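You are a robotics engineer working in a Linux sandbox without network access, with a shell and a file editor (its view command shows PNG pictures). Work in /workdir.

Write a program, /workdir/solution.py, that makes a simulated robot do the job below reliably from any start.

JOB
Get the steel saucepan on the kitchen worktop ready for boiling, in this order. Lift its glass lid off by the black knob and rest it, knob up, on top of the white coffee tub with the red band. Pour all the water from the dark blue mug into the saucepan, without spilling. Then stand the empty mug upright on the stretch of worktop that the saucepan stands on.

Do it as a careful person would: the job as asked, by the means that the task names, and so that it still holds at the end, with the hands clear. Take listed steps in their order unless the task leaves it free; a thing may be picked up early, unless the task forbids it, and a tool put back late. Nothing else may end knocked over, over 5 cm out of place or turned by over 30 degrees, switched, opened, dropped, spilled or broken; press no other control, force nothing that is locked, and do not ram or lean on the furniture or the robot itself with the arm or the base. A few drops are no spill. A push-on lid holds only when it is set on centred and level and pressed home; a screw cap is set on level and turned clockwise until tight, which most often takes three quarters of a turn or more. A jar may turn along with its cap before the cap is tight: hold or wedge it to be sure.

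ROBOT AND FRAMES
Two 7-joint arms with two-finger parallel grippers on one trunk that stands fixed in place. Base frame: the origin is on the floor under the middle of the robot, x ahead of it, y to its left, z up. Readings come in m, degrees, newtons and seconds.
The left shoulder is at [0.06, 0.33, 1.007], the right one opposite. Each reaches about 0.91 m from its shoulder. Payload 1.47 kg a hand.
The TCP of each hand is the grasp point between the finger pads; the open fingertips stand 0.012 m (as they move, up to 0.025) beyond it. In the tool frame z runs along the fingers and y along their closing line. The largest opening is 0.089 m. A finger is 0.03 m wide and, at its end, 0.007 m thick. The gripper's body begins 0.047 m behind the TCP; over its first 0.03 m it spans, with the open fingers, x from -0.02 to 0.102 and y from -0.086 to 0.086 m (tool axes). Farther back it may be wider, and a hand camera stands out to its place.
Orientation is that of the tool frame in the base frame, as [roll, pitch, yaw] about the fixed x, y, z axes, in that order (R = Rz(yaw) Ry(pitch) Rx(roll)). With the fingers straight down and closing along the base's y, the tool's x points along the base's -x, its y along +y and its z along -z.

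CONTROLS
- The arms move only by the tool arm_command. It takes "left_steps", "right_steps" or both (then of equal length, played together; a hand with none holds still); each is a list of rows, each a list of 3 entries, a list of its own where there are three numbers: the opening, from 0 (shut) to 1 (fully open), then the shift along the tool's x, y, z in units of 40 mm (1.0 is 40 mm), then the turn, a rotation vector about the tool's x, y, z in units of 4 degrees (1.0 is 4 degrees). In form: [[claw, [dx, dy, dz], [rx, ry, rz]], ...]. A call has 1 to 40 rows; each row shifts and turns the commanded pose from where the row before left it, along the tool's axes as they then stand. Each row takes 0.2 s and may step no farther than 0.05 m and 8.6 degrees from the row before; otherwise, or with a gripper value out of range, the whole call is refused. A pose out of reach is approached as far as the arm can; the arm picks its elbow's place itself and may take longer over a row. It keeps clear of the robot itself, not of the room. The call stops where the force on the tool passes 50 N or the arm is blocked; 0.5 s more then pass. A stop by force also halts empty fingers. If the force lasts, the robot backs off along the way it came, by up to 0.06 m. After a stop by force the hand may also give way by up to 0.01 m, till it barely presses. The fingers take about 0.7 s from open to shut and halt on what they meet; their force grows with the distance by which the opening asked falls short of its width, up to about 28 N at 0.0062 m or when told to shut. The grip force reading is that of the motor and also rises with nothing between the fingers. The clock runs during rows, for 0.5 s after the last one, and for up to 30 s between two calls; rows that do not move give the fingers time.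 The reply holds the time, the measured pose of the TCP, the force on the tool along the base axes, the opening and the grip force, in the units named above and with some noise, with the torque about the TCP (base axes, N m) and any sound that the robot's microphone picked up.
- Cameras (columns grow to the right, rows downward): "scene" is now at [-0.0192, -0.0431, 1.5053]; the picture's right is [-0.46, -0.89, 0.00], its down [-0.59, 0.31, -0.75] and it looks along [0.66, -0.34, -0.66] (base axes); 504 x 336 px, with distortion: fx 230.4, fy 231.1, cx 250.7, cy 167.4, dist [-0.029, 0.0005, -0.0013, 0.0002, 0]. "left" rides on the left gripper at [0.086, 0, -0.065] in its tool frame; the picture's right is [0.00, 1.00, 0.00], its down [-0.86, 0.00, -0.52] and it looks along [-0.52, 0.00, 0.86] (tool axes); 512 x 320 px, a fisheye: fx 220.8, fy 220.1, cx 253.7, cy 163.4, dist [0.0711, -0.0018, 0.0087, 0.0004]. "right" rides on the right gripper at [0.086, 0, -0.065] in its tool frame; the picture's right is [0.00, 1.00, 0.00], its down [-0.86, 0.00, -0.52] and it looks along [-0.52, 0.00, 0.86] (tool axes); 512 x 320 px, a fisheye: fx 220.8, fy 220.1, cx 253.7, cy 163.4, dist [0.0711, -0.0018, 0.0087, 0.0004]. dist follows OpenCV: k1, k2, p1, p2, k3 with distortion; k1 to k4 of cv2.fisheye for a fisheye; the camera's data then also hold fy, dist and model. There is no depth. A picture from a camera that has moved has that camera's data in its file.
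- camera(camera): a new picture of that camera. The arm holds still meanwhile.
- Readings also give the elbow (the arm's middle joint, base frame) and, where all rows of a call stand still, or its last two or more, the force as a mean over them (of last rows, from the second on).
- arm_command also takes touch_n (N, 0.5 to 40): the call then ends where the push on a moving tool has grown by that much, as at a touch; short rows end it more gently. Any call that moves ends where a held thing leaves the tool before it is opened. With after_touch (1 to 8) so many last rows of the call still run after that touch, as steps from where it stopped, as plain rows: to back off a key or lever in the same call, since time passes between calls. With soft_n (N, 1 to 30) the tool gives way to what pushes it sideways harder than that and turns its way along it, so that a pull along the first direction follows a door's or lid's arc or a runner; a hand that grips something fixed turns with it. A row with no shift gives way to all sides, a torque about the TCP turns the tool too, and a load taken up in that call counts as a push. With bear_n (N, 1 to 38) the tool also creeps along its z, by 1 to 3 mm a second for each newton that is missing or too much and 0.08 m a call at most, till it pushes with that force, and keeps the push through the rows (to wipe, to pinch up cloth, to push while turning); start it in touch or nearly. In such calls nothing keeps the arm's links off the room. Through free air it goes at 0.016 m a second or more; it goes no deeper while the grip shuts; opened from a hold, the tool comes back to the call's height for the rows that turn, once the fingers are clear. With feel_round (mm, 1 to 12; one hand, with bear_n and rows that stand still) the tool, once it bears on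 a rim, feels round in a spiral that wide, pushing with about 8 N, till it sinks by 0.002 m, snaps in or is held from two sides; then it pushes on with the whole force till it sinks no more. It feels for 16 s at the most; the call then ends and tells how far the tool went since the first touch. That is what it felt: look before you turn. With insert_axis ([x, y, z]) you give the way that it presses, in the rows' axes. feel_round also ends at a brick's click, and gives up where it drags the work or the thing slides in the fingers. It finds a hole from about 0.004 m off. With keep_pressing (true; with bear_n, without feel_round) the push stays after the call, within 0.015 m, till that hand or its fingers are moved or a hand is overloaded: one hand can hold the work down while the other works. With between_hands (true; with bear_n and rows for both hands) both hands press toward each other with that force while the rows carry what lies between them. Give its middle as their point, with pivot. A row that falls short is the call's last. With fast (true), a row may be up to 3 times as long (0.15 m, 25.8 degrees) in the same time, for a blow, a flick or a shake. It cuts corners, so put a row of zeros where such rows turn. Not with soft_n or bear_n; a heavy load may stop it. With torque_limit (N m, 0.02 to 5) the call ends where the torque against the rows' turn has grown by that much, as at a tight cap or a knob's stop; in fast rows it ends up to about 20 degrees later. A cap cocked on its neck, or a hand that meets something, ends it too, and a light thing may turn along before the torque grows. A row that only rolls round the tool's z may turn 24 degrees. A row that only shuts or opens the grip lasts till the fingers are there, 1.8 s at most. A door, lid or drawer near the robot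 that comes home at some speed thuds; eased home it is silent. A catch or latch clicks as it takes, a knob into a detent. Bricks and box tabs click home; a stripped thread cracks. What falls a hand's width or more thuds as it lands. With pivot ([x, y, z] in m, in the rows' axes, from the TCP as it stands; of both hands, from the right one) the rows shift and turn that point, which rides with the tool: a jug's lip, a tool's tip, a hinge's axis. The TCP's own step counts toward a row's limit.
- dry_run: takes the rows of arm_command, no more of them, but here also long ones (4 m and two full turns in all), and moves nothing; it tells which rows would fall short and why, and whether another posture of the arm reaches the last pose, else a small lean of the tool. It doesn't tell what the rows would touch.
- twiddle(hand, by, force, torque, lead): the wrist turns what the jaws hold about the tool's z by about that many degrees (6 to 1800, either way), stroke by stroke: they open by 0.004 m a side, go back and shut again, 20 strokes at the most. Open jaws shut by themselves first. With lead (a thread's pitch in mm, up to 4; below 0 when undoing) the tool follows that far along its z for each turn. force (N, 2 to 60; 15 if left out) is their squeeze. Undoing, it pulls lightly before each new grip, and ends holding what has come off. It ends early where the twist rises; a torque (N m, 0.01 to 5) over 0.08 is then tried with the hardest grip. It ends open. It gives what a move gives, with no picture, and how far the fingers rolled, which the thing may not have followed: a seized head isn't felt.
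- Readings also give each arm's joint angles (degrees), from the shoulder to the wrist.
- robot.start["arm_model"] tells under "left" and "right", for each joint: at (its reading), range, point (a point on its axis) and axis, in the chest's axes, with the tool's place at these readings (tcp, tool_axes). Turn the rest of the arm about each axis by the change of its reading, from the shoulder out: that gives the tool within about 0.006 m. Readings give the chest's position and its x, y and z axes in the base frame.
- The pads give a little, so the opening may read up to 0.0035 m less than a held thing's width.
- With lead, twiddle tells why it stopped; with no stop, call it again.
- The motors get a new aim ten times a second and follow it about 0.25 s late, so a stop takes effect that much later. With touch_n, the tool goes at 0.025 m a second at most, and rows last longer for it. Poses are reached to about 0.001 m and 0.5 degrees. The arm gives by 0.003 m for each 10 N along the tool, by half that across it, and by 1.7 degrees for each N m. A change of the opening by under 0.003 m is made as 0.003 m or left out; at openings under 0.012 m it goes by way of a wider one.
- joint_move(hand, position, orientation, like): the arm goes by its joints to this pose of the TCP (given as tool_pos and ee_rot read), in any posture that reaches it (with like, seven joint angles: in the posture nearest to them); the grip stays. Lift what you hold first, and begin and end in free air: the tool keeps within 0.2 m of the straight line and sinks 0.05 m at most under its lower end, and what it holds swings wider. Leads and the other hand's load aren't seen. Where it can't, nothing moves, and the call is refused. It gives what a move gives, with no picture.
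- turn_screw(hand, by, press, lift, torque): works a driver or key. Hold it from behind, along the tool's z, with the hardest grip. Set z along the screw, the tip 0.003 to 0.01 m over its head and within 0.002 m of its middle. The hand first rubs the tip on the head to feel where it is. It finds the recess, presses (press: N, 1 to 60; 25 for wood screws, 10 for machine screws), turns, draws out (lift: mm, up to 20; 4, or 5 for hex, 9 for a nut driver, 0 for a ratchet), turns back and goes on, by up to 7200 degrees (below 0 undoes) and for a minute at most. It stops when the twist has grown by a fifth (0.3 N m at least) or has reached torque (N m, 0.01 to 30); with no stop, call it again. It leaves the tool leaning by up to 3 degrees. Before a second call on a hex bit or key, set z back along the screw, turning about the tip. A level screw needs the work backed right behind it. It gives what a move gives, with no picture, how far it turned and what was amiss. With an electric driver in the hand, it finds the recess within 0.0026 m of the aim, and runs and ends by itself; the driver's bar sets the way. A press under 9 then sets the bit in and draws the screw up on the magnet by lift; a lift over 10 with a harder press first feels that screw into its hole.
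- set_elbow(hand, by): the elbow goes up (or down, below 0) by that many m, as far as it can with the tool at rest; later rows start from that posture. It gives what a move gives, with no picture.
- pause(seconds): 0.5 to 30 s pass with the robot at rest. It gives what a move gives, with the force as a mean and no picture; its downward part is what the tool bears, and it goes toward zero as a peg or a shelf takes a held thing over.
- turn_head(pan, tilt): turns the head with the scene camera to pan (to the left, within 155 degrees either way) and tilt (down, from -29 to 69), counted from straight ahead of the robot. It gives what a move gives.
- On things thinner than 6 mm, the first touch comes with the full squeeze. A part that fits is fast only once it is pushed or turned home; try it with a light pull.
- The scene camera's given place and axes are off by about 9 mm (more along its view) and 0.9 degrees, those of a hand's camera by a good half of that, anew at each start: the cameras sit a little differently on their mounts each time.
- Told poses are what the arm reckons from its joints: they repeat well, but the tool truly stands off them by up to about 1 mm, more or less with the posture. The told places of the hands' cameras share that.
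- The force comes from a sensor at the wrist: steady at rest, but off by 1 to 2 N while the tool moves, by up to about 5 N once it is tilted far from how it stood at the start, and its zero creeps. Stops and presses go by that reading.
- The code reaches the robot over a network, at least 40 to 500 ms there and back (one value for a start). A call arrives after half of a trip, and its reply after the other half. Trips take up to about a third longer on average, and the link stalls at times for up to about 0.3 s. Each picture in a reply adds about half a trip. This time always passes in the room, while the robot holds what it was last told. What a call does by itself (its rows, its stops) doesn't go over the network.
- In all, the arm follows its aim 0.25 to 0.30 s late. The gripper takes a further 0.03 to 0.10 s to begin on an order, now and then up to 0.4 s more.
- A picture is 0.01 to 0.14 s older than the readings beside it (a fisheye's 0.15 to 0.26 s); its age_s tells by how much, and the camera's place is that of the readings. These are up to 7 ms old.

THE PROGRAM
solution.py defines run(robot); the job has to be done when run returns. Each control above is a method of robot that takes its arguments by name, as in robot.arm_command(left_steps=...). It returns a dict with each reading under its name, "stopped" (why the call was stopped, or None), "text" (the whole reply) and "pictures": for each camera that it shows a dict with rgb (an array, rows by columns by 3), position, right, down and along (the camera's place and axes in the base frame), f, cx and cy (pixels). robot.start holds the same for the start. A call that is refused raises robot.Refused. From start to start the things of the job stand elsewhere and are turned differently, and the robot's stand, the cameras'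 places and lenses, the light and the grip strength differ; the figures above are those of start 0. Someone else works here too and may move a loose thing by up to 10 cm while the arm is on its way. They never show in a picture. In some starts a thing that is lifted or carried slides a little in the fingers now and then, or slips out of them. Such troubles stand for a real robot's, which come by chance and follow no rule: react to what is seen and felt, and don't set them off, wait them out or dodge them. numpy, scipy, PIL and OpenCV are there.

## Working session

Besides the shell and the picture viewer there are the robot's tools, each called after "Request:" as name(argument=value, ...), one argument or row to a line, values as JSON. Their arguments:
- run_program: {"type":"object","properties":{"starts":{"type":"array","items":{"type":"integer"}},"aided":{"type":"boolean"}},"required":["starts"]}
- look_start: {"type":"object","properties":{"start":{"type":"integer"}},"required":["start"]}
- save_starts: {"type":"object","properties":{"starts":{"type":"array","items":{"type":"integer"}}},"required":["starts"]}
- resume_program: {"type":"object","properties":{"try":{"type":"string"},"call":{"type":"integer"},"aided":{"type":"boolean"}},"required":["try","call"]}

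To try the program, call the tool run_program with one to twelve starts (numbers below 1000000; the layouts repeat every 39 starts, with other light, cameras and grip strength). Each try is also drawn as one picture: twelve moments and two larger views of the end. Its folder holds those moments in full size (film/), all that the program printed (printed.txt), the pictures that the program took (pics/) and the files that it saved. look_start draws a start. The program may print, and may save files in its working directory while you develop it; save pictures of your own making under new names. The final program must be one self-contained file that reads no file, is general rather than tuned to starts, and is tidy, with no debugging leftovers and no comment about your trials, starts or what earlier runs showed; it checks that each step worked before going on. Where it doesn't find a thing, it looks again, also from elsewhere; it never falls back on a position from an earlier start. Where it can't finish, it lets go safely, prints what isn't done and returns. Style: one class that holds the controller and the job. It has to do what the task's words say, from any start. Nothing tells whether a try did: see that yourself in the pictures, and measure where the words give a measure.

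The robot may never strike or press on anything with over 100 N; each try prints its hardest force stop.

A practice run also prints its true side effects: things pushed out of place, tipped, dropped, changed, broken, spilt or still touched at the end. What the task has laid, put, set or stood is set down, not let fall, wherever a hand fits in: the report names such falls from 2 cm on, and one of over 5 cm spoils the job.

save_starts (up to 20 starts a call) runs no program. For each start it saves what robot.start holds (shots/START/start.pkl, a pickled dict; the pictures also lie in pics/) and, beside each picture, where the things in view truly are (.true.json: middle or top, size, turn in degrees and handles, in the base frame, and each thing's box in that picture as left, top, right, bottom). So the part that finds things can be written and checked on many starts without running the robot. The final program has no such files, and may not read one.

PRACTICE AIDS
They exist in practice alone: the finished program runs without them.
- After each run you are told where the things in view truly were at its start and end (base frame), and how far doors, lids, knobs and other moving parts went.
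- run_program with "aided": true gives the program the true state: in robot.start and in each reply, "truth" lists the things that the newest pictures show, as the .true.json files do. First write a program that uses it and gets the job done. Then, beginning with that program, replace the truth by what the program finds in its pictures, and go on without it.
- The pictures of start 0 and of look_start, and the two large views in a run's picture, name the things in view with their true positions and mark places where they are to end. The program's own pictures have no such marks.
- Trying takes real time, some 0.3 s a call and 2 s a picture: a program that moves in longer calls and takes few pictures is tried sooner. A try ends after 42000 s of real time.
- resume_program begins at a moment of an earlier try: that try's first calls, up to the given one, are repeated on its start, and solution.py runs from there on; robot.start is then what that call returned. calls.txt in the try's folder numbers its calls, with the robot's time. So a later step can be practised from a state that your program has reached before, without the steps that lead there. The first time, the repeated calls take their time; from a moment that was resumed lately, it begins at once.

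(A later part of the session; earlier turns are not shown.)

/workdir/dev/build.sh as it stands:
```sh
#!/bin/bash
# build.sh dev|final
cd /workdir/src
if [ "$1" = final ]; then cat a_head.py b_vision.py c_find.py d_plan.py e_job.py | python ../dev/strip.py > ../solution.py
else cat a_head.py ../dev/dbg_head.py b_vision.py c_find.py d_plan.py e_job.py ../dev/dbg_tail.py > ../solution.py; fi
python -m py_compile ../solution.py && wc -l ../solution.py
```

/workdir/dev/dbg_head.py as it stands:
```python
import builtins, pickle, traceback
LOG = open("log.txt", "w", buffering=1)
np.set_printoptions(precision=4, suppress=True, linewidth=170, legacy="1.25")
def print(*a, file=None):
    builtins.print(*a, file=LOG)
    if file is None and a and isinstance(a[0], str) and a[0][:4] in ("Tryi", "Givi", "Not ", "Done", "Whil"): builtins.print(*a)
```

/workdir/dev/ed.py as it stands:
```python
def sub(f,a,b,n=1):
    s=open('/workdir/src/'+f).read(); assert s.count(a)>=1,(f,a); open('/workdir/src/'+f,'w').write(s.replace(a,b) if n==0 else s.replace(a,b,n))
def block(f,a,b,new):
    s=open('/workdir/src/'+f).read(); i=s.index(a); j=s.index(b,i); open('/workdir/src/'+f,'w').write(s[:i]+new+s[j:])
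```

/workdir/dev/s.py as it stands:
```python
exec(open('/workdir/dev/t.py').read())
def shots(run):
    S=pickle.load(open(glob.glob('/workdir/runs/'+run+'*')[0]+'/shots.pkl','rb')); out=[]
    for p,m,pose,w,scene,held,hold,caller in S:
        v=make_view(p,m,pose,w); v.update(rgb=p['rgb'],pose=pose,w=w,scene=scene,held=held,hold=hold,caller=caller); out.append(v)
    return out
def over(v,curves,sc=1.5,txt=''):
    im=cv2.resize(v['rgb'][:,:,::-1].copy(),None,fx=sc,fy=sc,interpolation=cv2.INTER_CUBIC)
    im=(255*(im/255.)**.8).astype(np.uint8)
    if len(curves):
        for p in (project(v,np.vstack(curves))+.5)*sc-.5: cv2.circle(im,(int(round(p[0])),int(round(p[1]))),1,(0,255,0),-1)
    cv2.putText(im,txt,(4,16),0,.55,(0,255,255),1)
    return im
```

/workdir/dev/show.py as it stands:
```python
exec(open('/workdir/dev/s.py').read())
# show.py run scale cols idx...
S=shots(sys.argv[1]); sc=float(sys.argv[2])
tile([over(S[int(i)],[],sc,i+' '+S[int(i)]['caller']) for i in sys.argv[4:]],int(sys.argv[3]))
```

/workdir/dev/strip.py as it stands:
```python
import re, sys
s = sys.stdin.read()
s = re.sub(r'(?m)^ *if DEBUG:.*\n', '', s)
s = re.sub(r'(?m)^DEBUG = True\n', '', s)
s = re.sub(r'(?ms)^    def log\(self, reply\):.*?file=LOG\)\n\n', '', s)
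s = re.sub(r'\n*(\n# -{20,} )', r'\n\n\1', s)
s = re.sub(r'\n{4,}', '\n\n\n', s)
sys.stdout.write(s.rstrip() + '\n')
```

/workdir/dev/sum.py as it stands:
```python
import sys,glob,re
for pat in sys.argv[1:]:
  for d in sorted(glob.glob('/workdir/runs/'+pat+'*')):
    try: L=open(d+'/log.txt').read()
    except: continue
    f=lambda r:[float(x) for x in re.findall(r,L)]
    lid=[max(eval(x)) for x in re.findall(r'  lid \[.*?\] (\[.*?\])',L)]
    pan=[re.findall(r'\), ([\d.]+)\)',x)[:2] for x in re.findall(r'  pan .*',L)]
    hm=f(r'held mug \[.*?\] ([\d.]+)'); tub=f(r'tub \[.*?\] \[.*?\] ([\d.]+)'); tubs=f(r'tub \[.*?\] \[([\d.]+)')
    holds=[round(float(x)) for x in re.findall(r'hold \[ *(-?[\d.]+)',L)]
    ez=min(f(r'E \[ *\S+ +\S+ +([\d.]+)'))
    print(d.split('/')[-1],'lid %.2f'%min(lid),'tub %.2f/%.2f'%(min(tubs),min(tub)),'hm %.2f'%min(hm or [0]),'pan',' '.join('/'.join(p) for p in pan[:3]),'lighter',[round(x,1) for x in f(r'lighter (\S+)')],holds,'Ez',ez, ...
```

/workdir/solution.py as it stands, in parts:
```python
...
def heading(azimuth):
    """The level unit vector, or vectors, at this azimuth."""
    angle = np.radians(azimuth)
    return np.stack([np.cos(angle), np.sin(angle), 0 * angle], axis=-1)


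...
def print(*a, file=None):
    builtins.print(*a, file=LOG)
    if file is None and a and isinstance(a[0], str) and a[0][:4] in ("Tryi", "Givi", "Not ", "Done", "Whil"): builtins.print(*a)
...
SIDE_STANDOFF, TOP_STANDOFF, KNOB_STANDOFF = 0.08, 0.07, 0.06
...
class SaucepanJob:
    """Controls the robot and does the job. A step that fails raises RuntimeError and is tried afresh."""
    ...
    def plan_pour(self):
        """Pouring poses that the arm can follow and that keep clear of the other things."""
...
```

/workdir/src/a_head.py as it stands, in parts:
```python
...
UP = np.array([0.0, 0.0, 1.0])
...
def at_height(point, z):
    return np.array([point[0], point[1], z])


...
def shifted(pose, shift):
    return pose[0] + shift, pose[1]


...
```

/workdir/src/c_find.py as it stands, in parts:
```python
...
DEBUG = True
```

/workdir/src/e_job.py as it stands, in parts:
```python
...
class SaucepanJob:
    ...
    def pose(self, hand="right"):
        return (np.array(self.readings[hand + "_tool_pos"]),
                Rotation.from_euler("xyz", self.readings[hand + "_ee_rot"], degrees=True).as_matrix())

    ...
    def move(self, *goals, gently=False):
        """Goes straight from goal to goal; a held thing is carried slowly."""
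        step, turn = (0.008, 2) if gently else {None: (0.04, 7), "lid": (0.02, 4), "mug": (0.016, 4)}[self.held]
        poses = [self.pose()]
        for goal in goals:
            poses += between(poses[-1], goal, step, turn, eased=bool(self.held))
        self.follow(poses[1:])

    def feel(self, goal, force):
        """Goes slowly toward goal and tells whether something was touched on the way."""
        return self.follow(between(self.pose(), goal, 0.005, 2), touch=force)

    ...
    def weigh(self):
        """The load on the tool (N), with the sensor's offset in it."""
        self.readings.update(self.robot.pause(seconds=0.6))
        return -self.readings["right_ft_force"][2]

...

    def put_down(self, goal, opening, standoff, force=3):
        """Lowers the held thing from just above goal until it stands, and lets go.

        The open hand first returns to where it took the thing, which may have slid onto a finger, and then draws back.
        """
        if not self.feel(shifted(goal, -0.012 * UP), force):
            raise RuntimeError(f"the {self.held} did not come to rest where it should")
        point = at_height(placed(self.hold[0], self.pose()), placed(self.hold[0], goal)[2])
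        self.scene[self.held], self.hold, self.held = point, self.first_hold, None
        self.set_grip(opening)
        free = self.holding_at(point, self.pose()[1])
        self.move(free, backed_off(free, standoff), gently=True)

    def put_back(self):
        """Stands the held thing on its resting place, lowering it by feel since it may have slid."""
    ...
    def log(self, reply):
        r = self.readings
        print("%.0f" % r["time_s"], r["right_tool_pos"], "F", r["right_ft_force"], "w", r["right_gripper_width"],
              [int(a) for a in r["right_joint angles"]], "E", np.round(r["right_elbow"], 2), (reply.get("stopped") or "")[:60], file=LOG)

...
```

View /workdir/dev/v.png

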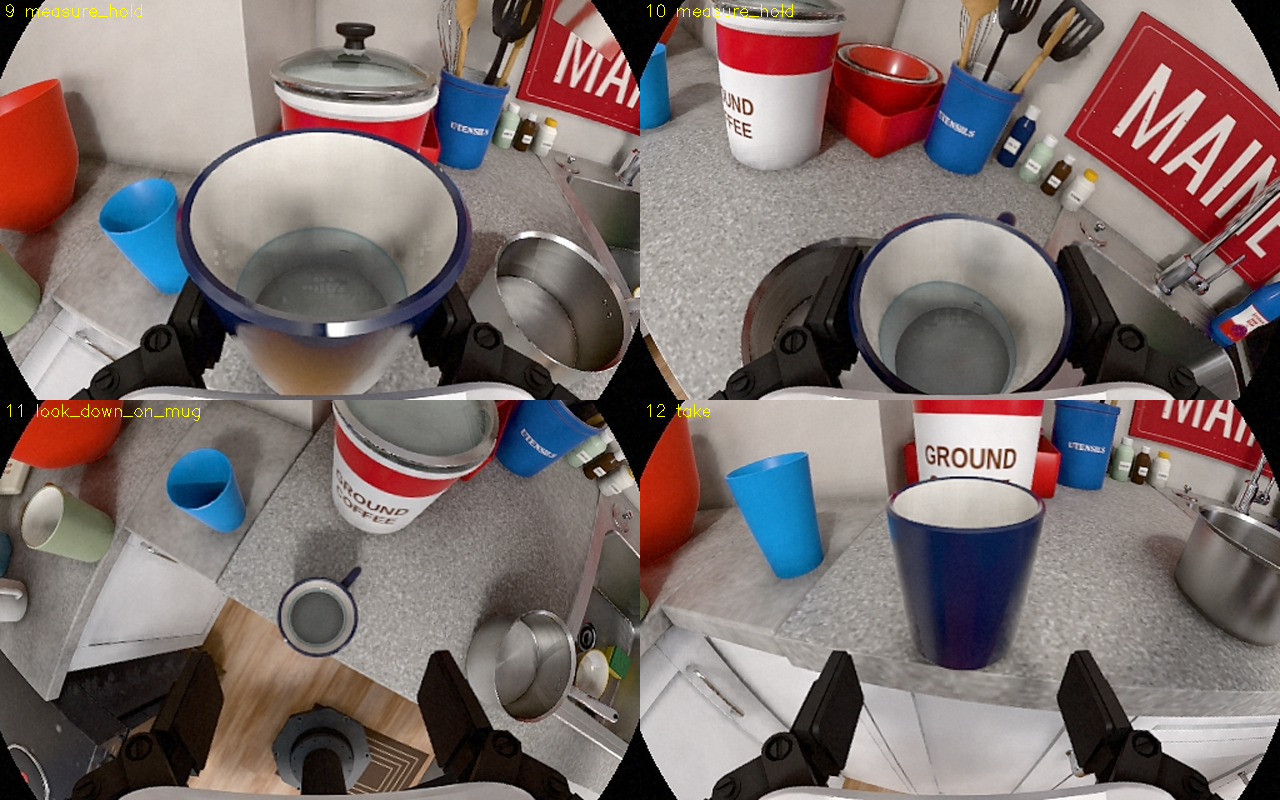

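```bash
cd /workdir && for d in runs/02[5-9]_* runs/03[0-9]_*; do [ -f $d/log.txt ] || continue; grep -v -E "^  " $d/log.txt | grep -E "^[0-9]+ \[|lid slipped|lid off|see tub" | awk -v d=${d#runs/} '/lid slipped/{print d; print "   " p2; print "   " p1; f=1} /lid off/&&f{print "   ->" $0; f=0} /^[0-9]+ \[/{p2=p1; p1=substr($0,1,66) substr($0,index($0,"stopped")>0?index($0,"stopped"):999)}'; done; sed -n 1,30p runs/037_start10/calls.txt | cut -c1-200
```

```text
025_start71
   25 [0.535, -0.2743, 1.0374] F [-1.0, 2.8, 0.1] w 0.0669 [-36, -32,
   29 [0.5352, -0.2737, 1.0677] F [-1.0, 2.7, 0.2] w 0.0 [-29, -34, 3stopped in row 7 (right hand): the held thing left the tool;
   ->lid off [ 0.0011  0.0003 -0.0001] [0. 0. 1.]
026_start48
   26 [0.5002, -0.3099, 1.038] F [0.5, 0.2, 1.0] w 0.0669 [-23, -36, 
   30 [0.5002, -0.3093, 1.0662] F [0.6, 0.3, 0.6] w 0.0 [-18, -39, 22stopped in row 6 (right hand): the held thing left the tool;
026_start48
   59 [0.5001, -0.3103, 1.0666] F [0.5, 0.2, -1.0] w 0.035 [-20, -39,
   61 [0.5007, -0.309, 1.1634] F [0.5, 0.2, 0.8] w 0.0 [-16, -44, 19,stopped in row 8 (right hand): the held thing left the tool;
   ->lid off [ 0.0014  0.0037 -0.0004] [0. 0. 1.]
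026_start76
   25 [0.4991, -0.308, 1.035] F [-0.4, -2.5, 1.7] w 0.0667 [-24, -37,
   29 [0.4993, -0.3088, 1.065] F [-0.5, -2.3, 2.2] w 0.0 [-18, -39, 2stopped in row 7 (right hand): the held thing left the tool;
026_start76
   57 [0.5001, -0.3083, 1.0655] F [-0.5, -2.4, 0.1] w 0.0348 [-19, -3
   59 [0.4997, -0.3077, 1.1373] F [-0.5, -2.2, 1.9] w 0.0 [-17, -44, stopped in row 7 (right hand): the held thing left the tool;
   ->lid off [-0.0002  0.003  -0.0018] [0. 0. 1.]
028_start98
   204 [0.7819, -0.1658, 1.1545] F [0.2, 0.0, -0.4] w 0.0669 [-123, -
   208 [0.7821, -0.1665, 1.185] F [0.5, 0.3, -0.5] w 0.0 [-125, -31, stopped in row 6 (right hand): the held thing left the tool;
028_start98
   477 [0.784, -0.1659, 1.1542] F [0.4, 0.2, -0.4] w 0.0669 [-122, -3
   482 [0.784, -0.1653, 1.1836] F [0.1, 0.2, -0.7] w 0.0 [-124, -31, stopped in row 8 (right hand): the held thing left the tool;
028_start98
   574 [0.7877, -0.1651, 1.1535] F [0.3, 0.1, -0.2] w 0.0669 [-122, -
   579 [0.7873, -0.1651, 1.1843] F [0.2, -0.1, -0.4] w 0.0 [-123, -30stopped in row 7 (right hand): the held thing left the tool;
029_start98
   30 [0.5335, -0.2747, 1.0373] F [0.0, 0.3, -0.3] w 0.0669 [-35, -32
   35 [0.5338, -0.2755, 1.0676] F [-0.1, 0.2, -0.3] w 0.0 [-29, -34, stopped in row 7 (right hand): the held thing left the tool;
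029_start98
   66 [0.534, -0.275, 1.0672] F [0.2, 0.1, -2.2] w 0.0349 [-31, -35, 
   69 [0.5343, -0.2749, 1.1645] F [0.1, 0.2, -0.3] w 0.0 [-24, -38, 3stopped in row 9 (right hand): the held thing left the tool;
   ->lid off [-0.0211 -0.031  -0.001 ] [0. 0. 1.]
036_start73
   33 [0.4994, -0.3105, 1.0652] F [0.1, -0.1, -2.5] w 0.0349 [-19, -3
   36 [0.5005, -0.31, 1.1407] F [0.2, 0.1, -1.0] w 0.0 [-14, -43, 17,stopped in row 7 (right hand): the held thing left the tool;
   ->lid off [-0.2666 -0.1109 -0.1187] [ 0.0117 -0.0118  0.9999]
036_start73
   63 [0.5003, -0.3096, 1.036] F [-0.1, -0.2, -0.4] w 0.067 [-24, -36
   67 [0.5002, -0.3091, 1.0643] F [-0.1, -0.3, -0.5] w 0.0 [-21, -39,stopped in row 6 (right hand): the held thing left the tool;
   ->lid off [-0.2668 -0.1111 -0.1188] [ 0.0168 -0.0093  0.9998]
037_start10
   29 [0.4998, -0.3095, 1.067] F [-0.5, 0.2, -2.0] w 0.0348 [-19, -39
   32 [0.5006, -0.3092, 1.167] F [-0.4, 0.1, -0.3] w 0.0 [-12, -43, 1stopped in row 9 (right hand): the held thing left the tool;
   ->lid off [-0.2478 -0.0743 -0.117 ] [ 0.0141 -0.0196  0.9997]
037_start10
   54 [0.5007, -0.3114, 1.0358] F [-0.6, 0.2, -0.1] w 0.0668 [-23, -3
   58 [0.5004, -0.311, 1.0646] F [-0.5, 0.0, -0.1] w 0.0 [-19, -39, 2stopped in row 6 (right hand): the held thing left the tool;
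   ->lid off [-0.2483 -0.0744 -0.1171] [ 0.0126 -0.0216  0.9997]
037_start64
   35 [0.535, -0.3431, 1.0647] F [-1.0, -0.3, -2.4] w 0.0348 [-23, -2
   38 [0.5355, -0.3438, 1.1094] F [-1.1, -0.3, -0.6] w 0.0 [-17, -32,stopped in row 5 (right hand): the held thing left the tool;
   ->lid off [-0.2544 -0.0896 -0.1218] [ 0.0247 -0.015   0.9996]
037_start73
   28 [0.5, -0.31, 1.0353] F [-0.1, 0.0, -0.3] w 0.067 [-23, -36, 27,
   33 [0.5005, -0.3104, 1.065] F [-0.1, -0.3, -0.6] w 0.0 [-18, -38, stopped in row 8 (right hand): the held thing left the tool;
   ->lid off [-0.2659 -0.1128 -0.1189] [ 0.0193 -0.01    0.9998]
037_start76
   29 [0.4994, -0.3078, 1.0655] F [-0.6, -2.4, 0.1] w 0.0348 [-19, -3
   32 [0.4999, -0.3084, 1.1632] F [-0.6, -2.4, 1.8] w 0.0 [-13, -44, stopped in row 9 (right hand): the held thing left the tool;
   ->lid off [-0.2404 -0.0743 -0.12  ] [ 0.0251 -0.0195  0.9995]
1 2.8 s arm_command
2 6.6 s joint_move
3 7.8 s arm_command
4 7.8 s camera
5 9.7 s arm_command
6 9.9 s camera
7 11.7 s arm_command
8 11.8 s camera
9 13.6 s arm_command
10 13.8 s camera
11 19.9 s arm_command
12 19.9 s camera
13 21.6 s arm_command
14 24.4 s arm_command
15 24.5 s camera
16 26.6 s arm_command
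17 28.8 s arm_command
18 28.8 s camera
19 31.5 s arm_command
20 32.7 s arm_command
21 34.5 s arm_command
22 37.3 s arm_command
23 40.1 s arm_command
24 40.2 s camera
25 42.5 s arm_command
26 42.6 s camera
27 44.9 s arm_command
28 45.0 s camera
29 47.0 s camera
30 49.8 s arm_command
```

```bash
cd /workdir && cat > dev/fault_tail.py <<'EOF'

_see, _take, _aim, _down = SaucepanJob.see, SaucepanJob.take, SaucepanJob.aim_pour, SaucepanJob.look_down_on
FIRED = set()
def once(k):
    if k in FIRED: return False
    FIRED.add(k); print("FAULT", k); return True
def take(self, name, *a):
    if name == "lid" and once("lid"):
        d = 0.07 * heading(RNG.uniform(90, 270)); self.scene["lid"] = self.scene["lid"] + d; self.scene["pan"] = self.scene["pan"] + d
    if name == "mug" and a[1] == SIDE_STANDOFF and once("side"):
        self.scene["mug"] = self.scene["mug"] + 0.04 * heading(RNG.uniform(120, 200))
    return _take(self, name, *a)
def down(self, name, azimuth):
    if once("down" + name): self.scene[name] = self.scene[name] + 0.095 * heading(RNG.uniform(90, 270))
    return _down(self, name, azimuth)
def aim_pour(self, poses):
    if once("pan"):
        d = 0.08 * heading(RNG.uniform(0, 360)); print("shift", d); self.scene["pan"] = self.scene["pan"] + d; poses = self.plan_pour()
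    return _aim(self, poses)
SaucepanJob.take, SaucepanJob.aim_pour, SaucepanJob.look_down_on = take, aim_pour, down
RNG = np.random.default_rng()
EOF
dev/build.sh dev; cat dev/fault_tail.py >> solution.py
```

```text
1240 ../solution.py
```

Request:
run_program(
  starts=[48,1,6,27,37],
)

```text
start 48: the program ran to its end; ended at 323 s after 163 calls; force stops 0; side effects: none; picture: runs/038_start48/film.png
truly, at the start (base frame, m): saucepan lid middle [0.509, -0.311, 1.008], turned -135.0 degrees; coffee tub middle [0.753, -0.237, 1.004], turned -135.0 degrees; mug middle [0.645, -0.088, 0.959], turned -29.0 degrees; saucepan middle [0.459, -0.361, 0.951], turned -135.0 degrees; left kitchen worktop top [0.715, -0.372, 0.91], turned -135.0 degrees; striped dish towel middle [0.593, -0.397, 1.379], its own corners [[0.585, -0.381, 1.164], [0.586, -0.437, 1.18], [0.524, -0.379, 1.581], [0.643, -0.375, 1.492]], 14% lying open
truly, at the end (base frame, m): saucepan lid middle [0.754, -0.235, 1.126], turned -130.0 degrees; coffee tub middle [0.753, -0.238, 1.004], turned -137.0 degrees; mug middle [0.591, -0.178, 0.959], turned -108.0 degrees; saucepan middle [0.459, -0.364, 0.951], turned -135.0 degrees; left kitchen worktop top [0.715, -0.372, 0.91], turned -135.0 degrees; lid middle [0.753, -0.238, 1.096], turned -137.0 degrees; striped dish towel middle [0.593, -0.397, 1.379], its own corners [[0.585, -0.381, 1.164], [0.586, -0.437, 1.18], [0.524, -0.379, 1.581], [0.643, -0.375, 1.492]], 14% lying open; plastic cup middle [0.778, -0.014, 0.965], turned -135.0 degrees
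Trying again: the lid slipped out of the fingers
Trying again: the lid slipped out of the fingers
Trying again: the mug has been moved
Trying again: the pan is not where it was
Done.

start 1: the program ran to its end; ended at 229 s after 109 calls; force stops 0; side effects: none; picture: runs/038_start1/film.png
truly, at the start (base frame, m): saucepan lid middle [0.509, -0.382, 1.008], turned -135.0 degrees; coffee tub middle [0.753, -0.307, 1.004], turned -135.0 degrees; mug middle [0.614, -0.204, 0.959], turned -112.0 degrees; saucepan middle [0.459, -0.432, 0.951], turned -135.0 degrees; left kitchen worktop top [0.715, -0.442, 0.91], turned -135.0 degrees; striped dish towel middle [0.593, -0.467, 1.379], its own corners [[0.585, -0.451, 1.164], [0.586, -0.508, 1.18], [0.524, -0.45, 1.581], [0.644, -0.446, 1.492]], 14% lying open
truly, at the end (base frame, m): saucepan lid middle [0.754, -0.308, 1.126], turned -131.0 degrees; coffee tub middle [0.753, -0.306, 1.004], turned -133.0 degrees; mug middle [0.592, -0.245, 0.959], turned -120.0 degrees; saucepan middle [0.459, -0.432, 0.951], turned -135.0 degrees; left kitchen worktop top [0.715, -0.442, 0.91], turned -135.0 degrees; lid middle [0.753, -0.306, 1.096], turned -133.0 degrees; plastic cup middle [0.778, -0.085, 0.965], turned -135.0 degrees; striped dish towel middle [0.593, -0.467, 1.379], its own corners [[0.585, -0.451, 1.164], [0.586, -0.508, 1.18], [0.524, -0.45, 1.581], [0.644, -0.446, 1.492]], 14% lying open
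Trying again: the mug has been moved
Trying again: the pan is not where it was
Done.

start 6: the program ran to its end; ended at 244 s after 120 calls; force stops 0; side effects: none; picture: runs/038_start6/film.png
truly, at the start (base frame, m): saucepan lid middle [0.544, -0.347, 1.008], turned -135.0 degrees; coffee tub middle [0.788, -0.272, 1.004], turned -135.0 degrees; mug middle [0.638, -0.193, 0.959], turned 63.0 degrees; saucepan middle [0.494, -0.397, 0.951], turned -135.0 degrees; left kitchen worktop top [0.75, -0.407, 0.91], turned -135.0 degrees; striped dish towel middle [0.629, -0.432, 1.379], its own corners [[0.62, -0.416, 1.164], [0.622, -0.473, 1.18], [0.559, -0.415, 1.581], [0.679, -0.41, 1.492]], 14% lying open
truly, at the end (base frame, m): saucepan lid middle [0.791, -0.258, 1.126], turned -134.0 degrees; coffee tub middle [0.788, -0.272, 1.004], turned -135.0 degrees; mug middle [0.632, -0.207, 0.959], turned -103.0 degrees; saucepan middle [0.495, -0.397, 0.951], turned -135.0 degrees; left kitchen worktop top [0.75, -0.407, 0.91], turned -135.0 degrees; lid middle [0.788, -0.272, 1.096], turned -135.0 degrees; plastic cup middle [0.813, -0.049, 0.965], turned -135.0 degrees; striped dish towel middle [0.629, -0.432, 1.379], its own corners [[0.62, -0.416, 1.164], [0.622, -0.473, 1.18], [0.559, -0.415, 1.581], [0.679, -0.41, 1.492]], 14% lying open
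Trying again: the mug has been moved
Done.

start 27: the program ran to its end; ended at 224 s after 110 calls; force stops 0; side effects: none; picture: runs/038_start27/film.png
truly, at the start (base frame, m): saucepan lid middle [0.509, -0.311, 1.008], turned -135.0 degrees; coffee tub middle [0.753, -0.237, 1.004], turned -135.0 degrees; mug middle [0.661, -0.067, 0.959], turned -121.0 degrees; saucepan middle [0.459, -0.361, 0.951], turned -135.0 degrees; left kitchen worktop top [0.715, -0.372, 0.91], turned -135.0 degrees; striped dish towel middle [0.593, -0.397, 1.379], its own corners [[0.585, -0.381, 1.164], [0.586, -0.437, 1.18], [0.524, -0.379, 1.581], [0.643, -0.375, 1.492]], 14% lying open; lid middle [0.753, -0.237, 1.096], turned -135.0 degrees; plastic cup middle [0.778, -0.014, 0.965], turned -135.0 degrees
truly, at the end (base frame, m): saucepan lid middle [0.753, -0.238, 1.126], turned -132.0 degrees; coffee tub middle [0.753, -0.236, 1.004], turned -134.0 degrees; mug middle [0.591, -0.17, 0.959], turned -118.0 degrees; saucepan middle [0.459, -0.361, 0.951], turned -135.0 degrees; left kitchen worktop top [0.715, -0.372, 0.91], turned -135.0 degrees; lid middle [0.753, -0.236, 1.096], turned -134.0 degrees; striped dish towel middle [0.593, -0.397, 1.379], its own corners [[0.585, -0.381, 1.164], [0.586, -0.437, 1.18], [0.524, -0.379, 1.581], [0.643, -0.375, 1.492]], 14% lying open; plastic cup middle [0.778, -0.014, 0.965], turned -135.0 degrees
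truly, parts that move: stove oven dial turns from 0 (shut) to 260 (open) degrees: 0 at the start, 0 to 0 on the way, 0 at the end
Trying again: the mug has been moved
Trying again: the pan is not where it was
Done.

start 37: the program ran to its end; ended at 230 s after 104 calls; force stops 0; side effects: none; picture: runs/038_start37/film.png
truly, at the start (base frame, m): saucepan lid middle [0.509, -0.311, 1.008], turned -135.0 degrees; coffee tub middle [0.753, -0.237, 1.004], turned -135.0 degrees; mug middle [0.593, -0.173, 0.959], turned 138.0 degrees; saucepan middle [0.459, -0.361, 0.951], turned -135.0 degrees; left kitchen worktop top [0.715, -0.372, 0.91], turned -135.0 degrees; striped dish towel middle [0.593, -0.397, 1.379], its own corners [[0.585, -0.381, 1.164], [0.586, -0.437, 1.18], [0.524, -0.379, 1.581], [0.643, -0.375, 1.492]], 14% lying open
truly, at the end (base frame, m): saucepan lid middle [0.755, -0.235, 1.126], turned -135.0 degrees; coffee tub middle [0.753, -0.237, 1.004], turned -136.0 degrees; mug middle [0.584, -0.176, 0.959], turned -137.0 degrees; saucepan middle [0.459, -0.361, 0.951], turned -135.0 degrees; left kitchen worktop top [0.715, -0.372, 0.91], turned -135.0 degrees; lid middle [0.753, -0.237, 1.096], turned -136.0 degrees; striped dish towel middle [0.593, -0.397, 1.379], its own corners [[0.585, -0.381, 1.164], [0.586, -0.437, 1.18], [0.524, -0.379, 1.581], [0.643, -0.375, 1.492]], 14% lying open; plastic cup middle [0.778, -0.014, 0.965], turned -135.0 degrees
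truly, parts that move: tap spout turns from 0 (shut) to 60 (open) degrees: 0 at the start, 0 to 0 on the way, 0 at the end
Trying again: the mug has been moved
Done.
```

```bash
cd /workdir && python dev/sum.py 038; grep -E "tub|lid off|hold|LOOK|see lid|^[0-9]+ \[" runs/038_start6/log.txt | sed -n 4,42p | cut -c1-140; grep "lid off" runs/038_start6/log.txt; for r in 036 037 038; do for d in runs/${r}_*; do echo -n "${d#runs/} "; grep -E "^  tub" $d/log.txt | awk '{printf "%s %s %.2f | ", $3, $4, $NF}'; echo; done; done
```

```text
038_start1 lid 0.73 tub 0.55/0.58 hm 0.82 pan 0.54/0.29 0.53/0.26 0.16/0.15 lighter [1.2] [-1, -5, 44, 44, 44, 44, 44, 44, 39, 39, 39] Ez 1.12 ['-25.0 -87.0', '-25.0 -87.0', '-25.0 -89.0'] []
038_start27 lid 0.51 tub 0.56/0.63 hm 0.96 pan 0.52/0.22 0.52/0.28 0.17/0.16 lighter [1.4] [-1, -2, 37, 37, 37, 37, 44, 44, 44, 44, 44] Ez 1.04 ['-30.0 -90.0', '-30.0 -90.0', '-25.0 -87.0'] []
038_start37 lid 0.75 tub 0.57/0.65 hm 0.88 pan 0.57/0.21 0.56/0.28 0.58/0.27 lighter [1.8] [-1, -1, 44, 44, 44, 44, 44, 44] Ez 1.15 ['-25.0 -85.0', '-25.0 -85.0'] ['-65.0, 45.0']
038_start48 lid 0.74 tub 0.52/0.60 hm 0.81 pan 0.62/0.22 0.54/0.26 0.57/0.27 lighter [1.3] [-3, -3, -2, -2, 37, 37, 37, 37, 44, 44, 35, 35, 35] Ez 1.11 ['-25.0 -87.0', '-25.0 -87.0', '-30.0 -82.0'] ['15.0, -65.0']
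038_start6 lid 0.74 tub 0.51/0.65 hm 0.80 pan 0.61/0.25 0.56/0.29 0.54/0.29 lighter [1.4] [-2, -6, 44, 44, 43, 42, 42, 37] Ez 1.15 ['-25.0 -85.0', '-25.0 -85.0'] ['20.0, -40.0', '45.0, -70.0']
9 [0.4, -0.3608, 1.1999] F [0.2, -0.2, -0.1] w 0.0889 [15, -70, -21, 154, -6, 33, -15] E [-0.18 -0.42  1.15] 
11 [0.4303, -0.2197, 1.2002] F [0.1, -1.0, 0.3] w 0.0889 [0, -59, 17, 153, -3, 20, 20] E [-0.17 -0.31  1.2 ] 
13 [0.4411, -0.0595, 1.1992] F [-0.1, -0.9, 0.4] w 0.0889 [-32, -53, 60, 117, -2, 54, 57] E [-0.1  -0.17  1.2 ] 
  tub [ 0.7826 -0.2699] [0.7444] 0.7567567567567568
lid off [-0.2389 -0.076  -0.122 ] [0. 0. 1.]
20 [0.4609, -0.4024, 1.0655] F [0.0, -0.9, 0.0] w 0.0668 [-9, -45, -4, 167, -11, 0, 7] E [-0.11 -0.31  1.25] 
LOOK 0 take t=20
see lid [ 0.5457 -0.3457  1.0237]
23 [0.4861, -0.3349, 1.0656] F [-0.1, -1.0, 0.4] w 0.0668 [-15, -41, 15, 164, -8, -1, 20] E [-0.09 -0.28  1.26] 
LOOK 1 take t=23
see lid [ 0.5454 -0.3464  1.0238]
24 [0.4974, -0.3386, 1.0576] F [-0.1, -0.6, 0.8] w 0.0668 [-17, -37, 16, 163, -8, -3, 20] E [-0.07 -0.27  1.27] 
28 [0.5351, -0.344, 1.0346] F [-0.1, -1.1, 0.2] w 0.0668 [-30, -26, 28, 159, -8, -13, 21] E [-0.   -0.26  1.29] 
LOOK 2 check_between_fingers t=28
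32 [0.535, -0.3437, 1.0641] F [0.1, -0.8, -1.4] w 0.0347 [-23, -29, 21, 156, -9, -6, 20] E [-0.03 -0.27  1.29] 
LOOK 3 measure_hold t=32
hold [-2.1153 -0.4857 12.9417] 1.8984604219097307
36 [0.5351, -0.3458, 1.1661] F [0.0, -0.7, -1.4] w 0.0347 [-14, -35, 11, 145, -7, 9, 15] E [-0.06 -0.29  1.28] 
LOOK 4 carry_lid t=36
  tub [ 0.7855 -0.272 ] [0.953] 0.6547619047619048
see tub [ 0.7855 -0.272   1.101 ]
42 [0.7749, -0.2708, 1.1801] F [0.2, -0.9, -1.6] w 0.0343 [-32, 19, 46, 89, -64, 29, 59] E [ 0.19 -0.37  1.27] 
LOOK 5 measure_hold t=42
hold [-5.7173 -0.2811 13.1191] 1.169658091295673
44 [0.7775, -0.271, 1.1752] F [0.0, -0.6, -1.5] w 0.0343 [-31, 19, 45, 90, -67, 27, 62] E [ 0.19 -0.37  1.27] 
45 [0.777, -0.2709, 1.163] F [-0.4, -0.9, -1.7] w 0.0343 [-31, 19, 43, 91, -69, 26, 64] E [ 0.19 -0.37  1.27] stopped in row 5 (right hand):
50 [0.7249, -0.2604, 1.1889] F [-0.1, -0.7, 0.4] w 0.0665 [-38, 7, 49, 100, -51, 25, 54] E [ 0.14 -0.34  1.29] 
52 [0.6115, -0.2261, 1.1917] F [-0.3, -0.7, 0.4] w 0.0889 [-35, -23, 43, 125, -39, 16, 62] E [ 0.01 -0.25  1.29] 
LOOK 6 look_at_tub t=52
  tub [ 0.787  -0.2698] [0.5967] 0.7560975609756098
see tub [ 0.787  -0.2698  1.101 ]
see lid [ 0.7917 -0.257   1.1411]
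lid off [ 0.0048  0.0128 -0.0044] [0. 0. 1.]
55 [0.5105, -0.0589, 1.2396] F [0.2, -0.4, 0.3] w 0.0889 [-13, -3, 52, 83, -20, 78, 49] E [ 0.08 -0.29  1.3 ] 
58 [0.4921, -0.245, 1.1797] F [-0.2, -0.5, 0.6] w 0.0889 [-14, -32, 24, 122, -1, 55, 25] E [-0.05 -0.28  1.28] 
LOOK 7 look_down_on t=58
61 [0.5481, -0.1168, 1.1803] F [0.0, -0.9, 0.6] w 0.0889 [-21, -12, 48, 102, -16, 60, 48] E [ 0.05 -0.28  1.3 ] 
LOOK 8 look_down_on t=61
64 [0.5954, -0.2009, 1.1795] F [-0.2, -0.5, 0.2] w 0.0889 [-23, -9, 39, 103, -14, 54, 37] E [ 0.06 -0.3   1.3 ] 
lid off [-0.2389 -0.076  -0.122 ] [0. 0. 1.]
lid off [ 0.0048  0.0128 -0.0044] [0. 0. 1.]
lid off [ 0.0049  0.0126 -0.0046] [0. 0. 1.]
036_start203 0.7601 -0.2338] 0.90 | 0.7587 -0.2331] 0.84 | 0.7557 -0.2348] 0.71 | 0.7551 -0.2347] 0.71 | 
036_start23 0.7969 -0.2727] 0.88 | 0.7933 -0.2714] 0.97 | 0.7913 -0.2716] 0.70 | 0.792 -0.2717] 0.68 | 
036_start32 0.7713 -0.2153] 0.89 | 0.7684 -0.2151] 0.95 | 0.7677 -0.2178] 0.65 | 0.7677 -0.2178] 0.64 | 
036_start35 0.7835 -0.2753] 0.99 | 0.784 -0.2762] 0.99 | 0.784 -0.2768] 0.59 | 0.7844 -0.2764] 0.61 | 
036_start4 0.7502 -0.2369] 0.90 | 0.7515 -0.238 0.71 | 0.7525 -0.2374] 0.65 | 0.7522 -0.2373] 0.61 | 
036_start51 0.79 -0.2697] 0.97 | 0.7899 -0.2711] 0.98 | 0.7897 -0.271 0.60 | 0.7896 -0.2711] 0.63 | 
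036_start73 0.776 -0.1992] 0.99 | 0.7768 -0.1995] 0.99 | 0.7766 -0.1994] 0.99 | 0.7767 -0.1999] 0.95 | 0.7768 -0.2 0.63 | 0.7762 -0.2001] 0.65 | 
036_start98 0.8225 -0.1596] 1.00 | 0.8221 -0.1592] 0.88 | 0.8235 -0.1592] 0.63 | 0.8237 -0.159 0.57 | 
037_start10 0.7584 -0.2348] 0.92 | 0.7581 -0.2355] 0.93 | 0.758 -0.2352] 0.94 | 0.7578 -0.2348] 0.98 | 0.7551 -0.2368] 0.65 | 0.7554 -0.2371] 0.67 | 
037_start17 0.901 -0.2349] 0.95 | 0.8981 -0.2356] 0.98 | 0.896 -0.2367] 0.65 | 0.8963 -0.2368] 0.67 | 
037_start26 0.7536 -0.3061] 0.97 | 0.7539 -0.3066] 0.95 | 0.7539 -0.3069] 0.63 | 0.7537 -0.3071] 0.60 | 
037_start29 0.7507 -0.2429] 0.98 | 0.7502 -0.2434] 0.99 | 0.7504 -0.2443] 0.62 | 0.7505 -0.2447] 0.62 | 
037_start35 0.785 -0.2751] 0.98 | 0.7849 -0.2756] 0.98 | 0.7845 -0.2767] 0.61 | 0.7844 -0.2767] 0.63 | 
037_start44 0.7905 -0.199 0.97 | 0.7907 -0.1995] 0.97 | 0.7898 -0.2005] 0.64 | 0.7894 -0.2002] 0.62 | 
037_start48 0.7543 -0.2361] 0.95 | 0.7543 -0.2365] 0.95 | 0.7537 -0.2375] 0.60 | 0.7539 -0.2377] 0.59 | 
037_start64 0.7983 -0.2541] 0.89 | 0.7986 -0.2542] 0.90 | 0.8013 -0.2561] 0.88 | 0.8022 -0.2569] 0.62 | 0.8023 -0.2566] 0.60 | 
037_start73 0.7765 -0.1988] 0.98 | 0.7772 -0.199 0.98 | 0.7772 -0.1999] 0.93 | 0.7776 -0.2 0.65 | 0.7773 -0.2001] 0.65 | 
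037_start76 0.7491 -0.2339] 0.75 | 0.7497 -0.2338] 0.76 | 0.7518 -0.2349] 0.86 | 0.7519 -0.2344] 0.67 | 0.7519 -0.2341] 0.69 | 
038_start1 0.7507 -0.3065] 0.95 | 0.7518 -0.3072] 0.80 | 0.7525 -0.305 0.58 | 0.7524 -0.3052] 0.59 | 
038_start27 0.7515 -0.2362] 0.96 | 0.7522 -0.2373] 0.88 | 0.7527 -0.2367] 0.63 | 0.7527 -0.2364] 0.63 | 
038_start37 0.7542 -0.2356] 0.98 | 0.7538 -0.2357] 0.96 | 0.7534 -0.2366] 0.67 | 0.7532 -0.2368] 0.65 | 
038_start48 0.7545 -0.236 0.96 | 0.7542 -0.2364] 0.94 | 0.7537 -0.2361] 0.97 | 0.7538 -0.2367] 0.99 | 0.754 -0.2384] 0.60 | 0.7541 -0.2385] 0.62 | 
038_start6 0.7826 -0.2699] 0.76 | 0.7855 -0.272 0.65 | 0.787 -0.2698] 0.76 | 0.7872 -0.2697] 0.73 | 
```

```bash
cd /workdir && cat > dev/ld.py <<'EOF'
import sys,glob,re,numpy as np
for d in sorted(sum([glob.glob('/workdir/runs/'+a+'*') for a in sys.argv[1:]],[])):
    L=open(d+'/log.txt').read().split('\n'); i=next(k for k,l in enumerate(L) if 'look_at_tub' in l)
    j=max(k for k in range(i) if 'stopped in' in L[k]); h=max(k for k in range(j) if L[k].startswith('hold'))
    num=lambda s:[float(x) for x in re.findall(r'-?\d+\.?\d*',s)]
    hold=num(L[h]); a=num(L[j-1]); b=num(L[j]); c=num(L[j+1])
    tub=num([l for l in L[:j] if l.startswith('see tub')][-1]); lid=num([l for l in L[i:] if l.startswith('see lid')][0])
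    print(d.split('/')[-1].ljust(13),'hold %.1f %.1f'%(hold[0],hold[2]),'above %.1f'%(1000*(b[3]-1.1455)+hold[0]*.848-hold[2]*.53),'dz %.1f'%(1000*(a[3]-b[3])),'F',a[6],b[6],c[6],'lid-aim',np.round(1000*(np.array(lid[:2])-tub[:2]),1),L[j][L[j].index('stopped'):][:18])
EOF
python dev/ld.py 036 037 038; cd dev; python show.py 038_start6 1.25 2 5 6
```

```text
036_start203  hold -1.0 10.3 above 5.9 dz 12.0 F -1.5 -1.7 0.1 lid-aim [1.2 2.7] stopped in row 5 (
036_start23   hold -3.7 11.3 above 6.1 dz 11.0 F -1.8 -1.5 -0.2 lid-aim [-0.2 -0.9] stopped in row 5 (
036_start32   hold -2.4 11.8 above 4.5 dz 13.3 F -2.1 -1.6 -0.2 lid-aim [-0.3  1.7] stopped in row 6 (
036_start35   hold -1.7 12.8 above 5.0 dz 12.4 F -2.7 -2.8 -0.9 lid-aim [0.9 2.1] stopped in row 5 (
036_start4    hold -1.4 10.6 above 2.7 dz 15.6 F -1.3 -0.2 0.2 lid-aim [ 0.3 -0.5] stopped in row 6 (
036_start51   hold -2.1 12.3 above 3.2 dz 14.8 F -2.0 -1.5 -0.6 lid-aim [0.6 0. ] stopped in row 6 (
036_start73   hold -2.7 11.9 above 2.5 dz 15.0 F -2.4 -1.0 -0.8 lid-aim [0.5 0. ] stopped in row 6 (
036_start98   hold -0.4 11.4 above 2.2 dz 15.5 F -2.0 0.1 -0.5 lid-aim [ 0.9 -1.7] stopped in row 6 (
037_start10   hold -2.3 12.5 above 4.3 dz 13.3 F -1.8 -1.8 0.2 lid-aim [1.3 2.7] stopped in row 5 (
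037_start17   hold -2.4 13.8 above 5.9 dz 12.0 F -1.9 -0.2 0.1 lid-aim [-1.   0.8] stopped in row 5 (
037_start26   hold -0.9 12.3 above 3.5 dz 14.7 F -2.6 -1.0 -0.7 lid-aim [-0.2  0.2] stopped in row 6 (
037_start29   hold -3.4 11.4 above 3.5 dz 14.3 F -1.9 -0.5 0.3 lid-aim [0.6 1.2] stopped in row 6 (
037_start35   hold -1.7 12.1 above 3.1 dz 14.4 F -2.3 -1.4 -0.9 lid-aim [0.4 1. ] stopped in row 6 (
037_start44   hold -3.8 11.8 above 6.7 dz 10.9 F -1.4 -1.3 0.3 lid-aim [0.6 0.2] stopped in row 5 (
037_start48   hold -3.7 11.4 above 3.8 dz 13.6 F -0.7 -0.9 1.1 lid-aim [0.2 2. ] stopped in row 5 (
037_start64   hold -5.3 12.2 above 2.8 dz 15.1 F -2.5 -1.9 -0.7 lid-aim [1.5 2.5] stopped in row 6 (
037_start73   hold -0.7 11.5 above 4.5 dz 13.5 F -2.2 -0.6 -0.6 lid-aim [ 0.6 -1. ] stopped in row 6 (
037_start76   hold -0.9 11.6 above 5.2 dz 12.5 F 0.1 0.1 1.7 lid-aim [1.1 2.8] stopped in row 5 (
038_start1    hold -5.2 12.2 above 7.2 dz 10.1 F -1.7 -2.0 0.2 lid-aim [1.6 0. ] stopped in row 4 (
038_start27   hold -1.6 11.2 above 3.8 dz 14.5 F -1.4 -0.8 0.2 lid-aim [ 0.4 -1. ] stopped in row 6 (
038_start37   hold -1.5 11.8 above 4.9 dz 12.4 F -2.3 -2.1 -0.1 lid-aim [0.4 1.4] stopped in row 5 (
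038_start48   hold -2.2 12.2 above 3.1 dz 14.0 F -0.8 -0.7 1.1 lid-aim [-0.4  1.9] stopped in row 5 (
038_start6    hold -5.7 13.1 above 5.7 dz 12.2 F -1.5 -1.7 0.4 lid-aim [ 6.2 15. ] stopped in row 5 (
```

View /workdir/dev/v.png

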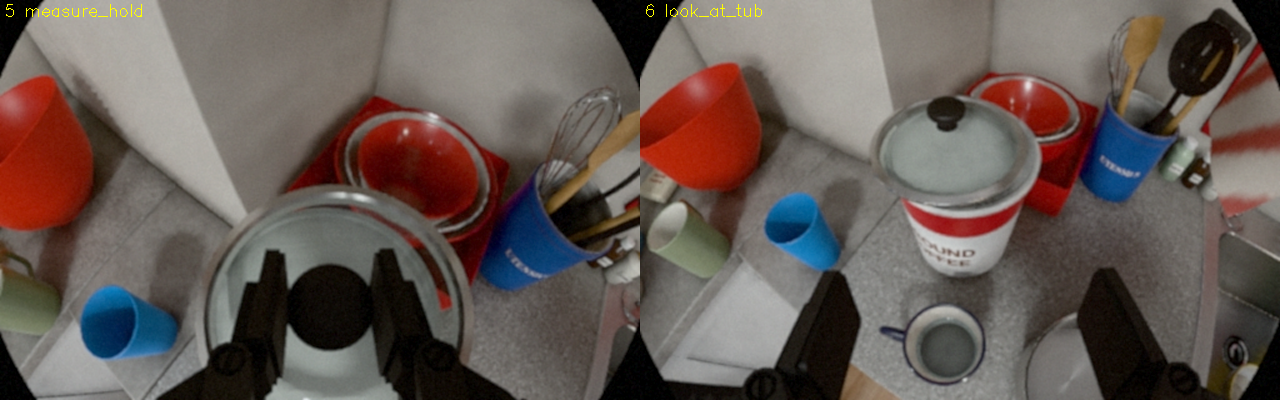

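```bash
cd /workdir && cat > /tmp/e.py <<'EOF'
exec(open('/workdir/dev/ed.py').read())
block('e_job.py','    def put_down(self','        point = at_height(placed','''    def put_down(self, goal, opening, standoff, force=3):
        """Lowers the held thing from just above goal until what is under it takes its weight, and lets go.

        The open hand returns to where it took the thing, which may have slid onto a finger, before it draws back.
        """
        hanging = self.weigh()
        if not self.feel(shifted(goal, -0.012 * UP), force):
            raise RuntimeError(f"the {self.held} did not come to rest where it should")
        for _ in range(8):
            if self.weigh() < hanging - 1:
                break
            self.move(shifted(self.pose(), -0.001 * UP))
        if DEBUG: print("settled", _, hanging, -self.readings["right_ft_force"][2])
''')
EOF
python /tmp/e.py && dev/build.sh dev
```

```text
1246 ../solution.py
```

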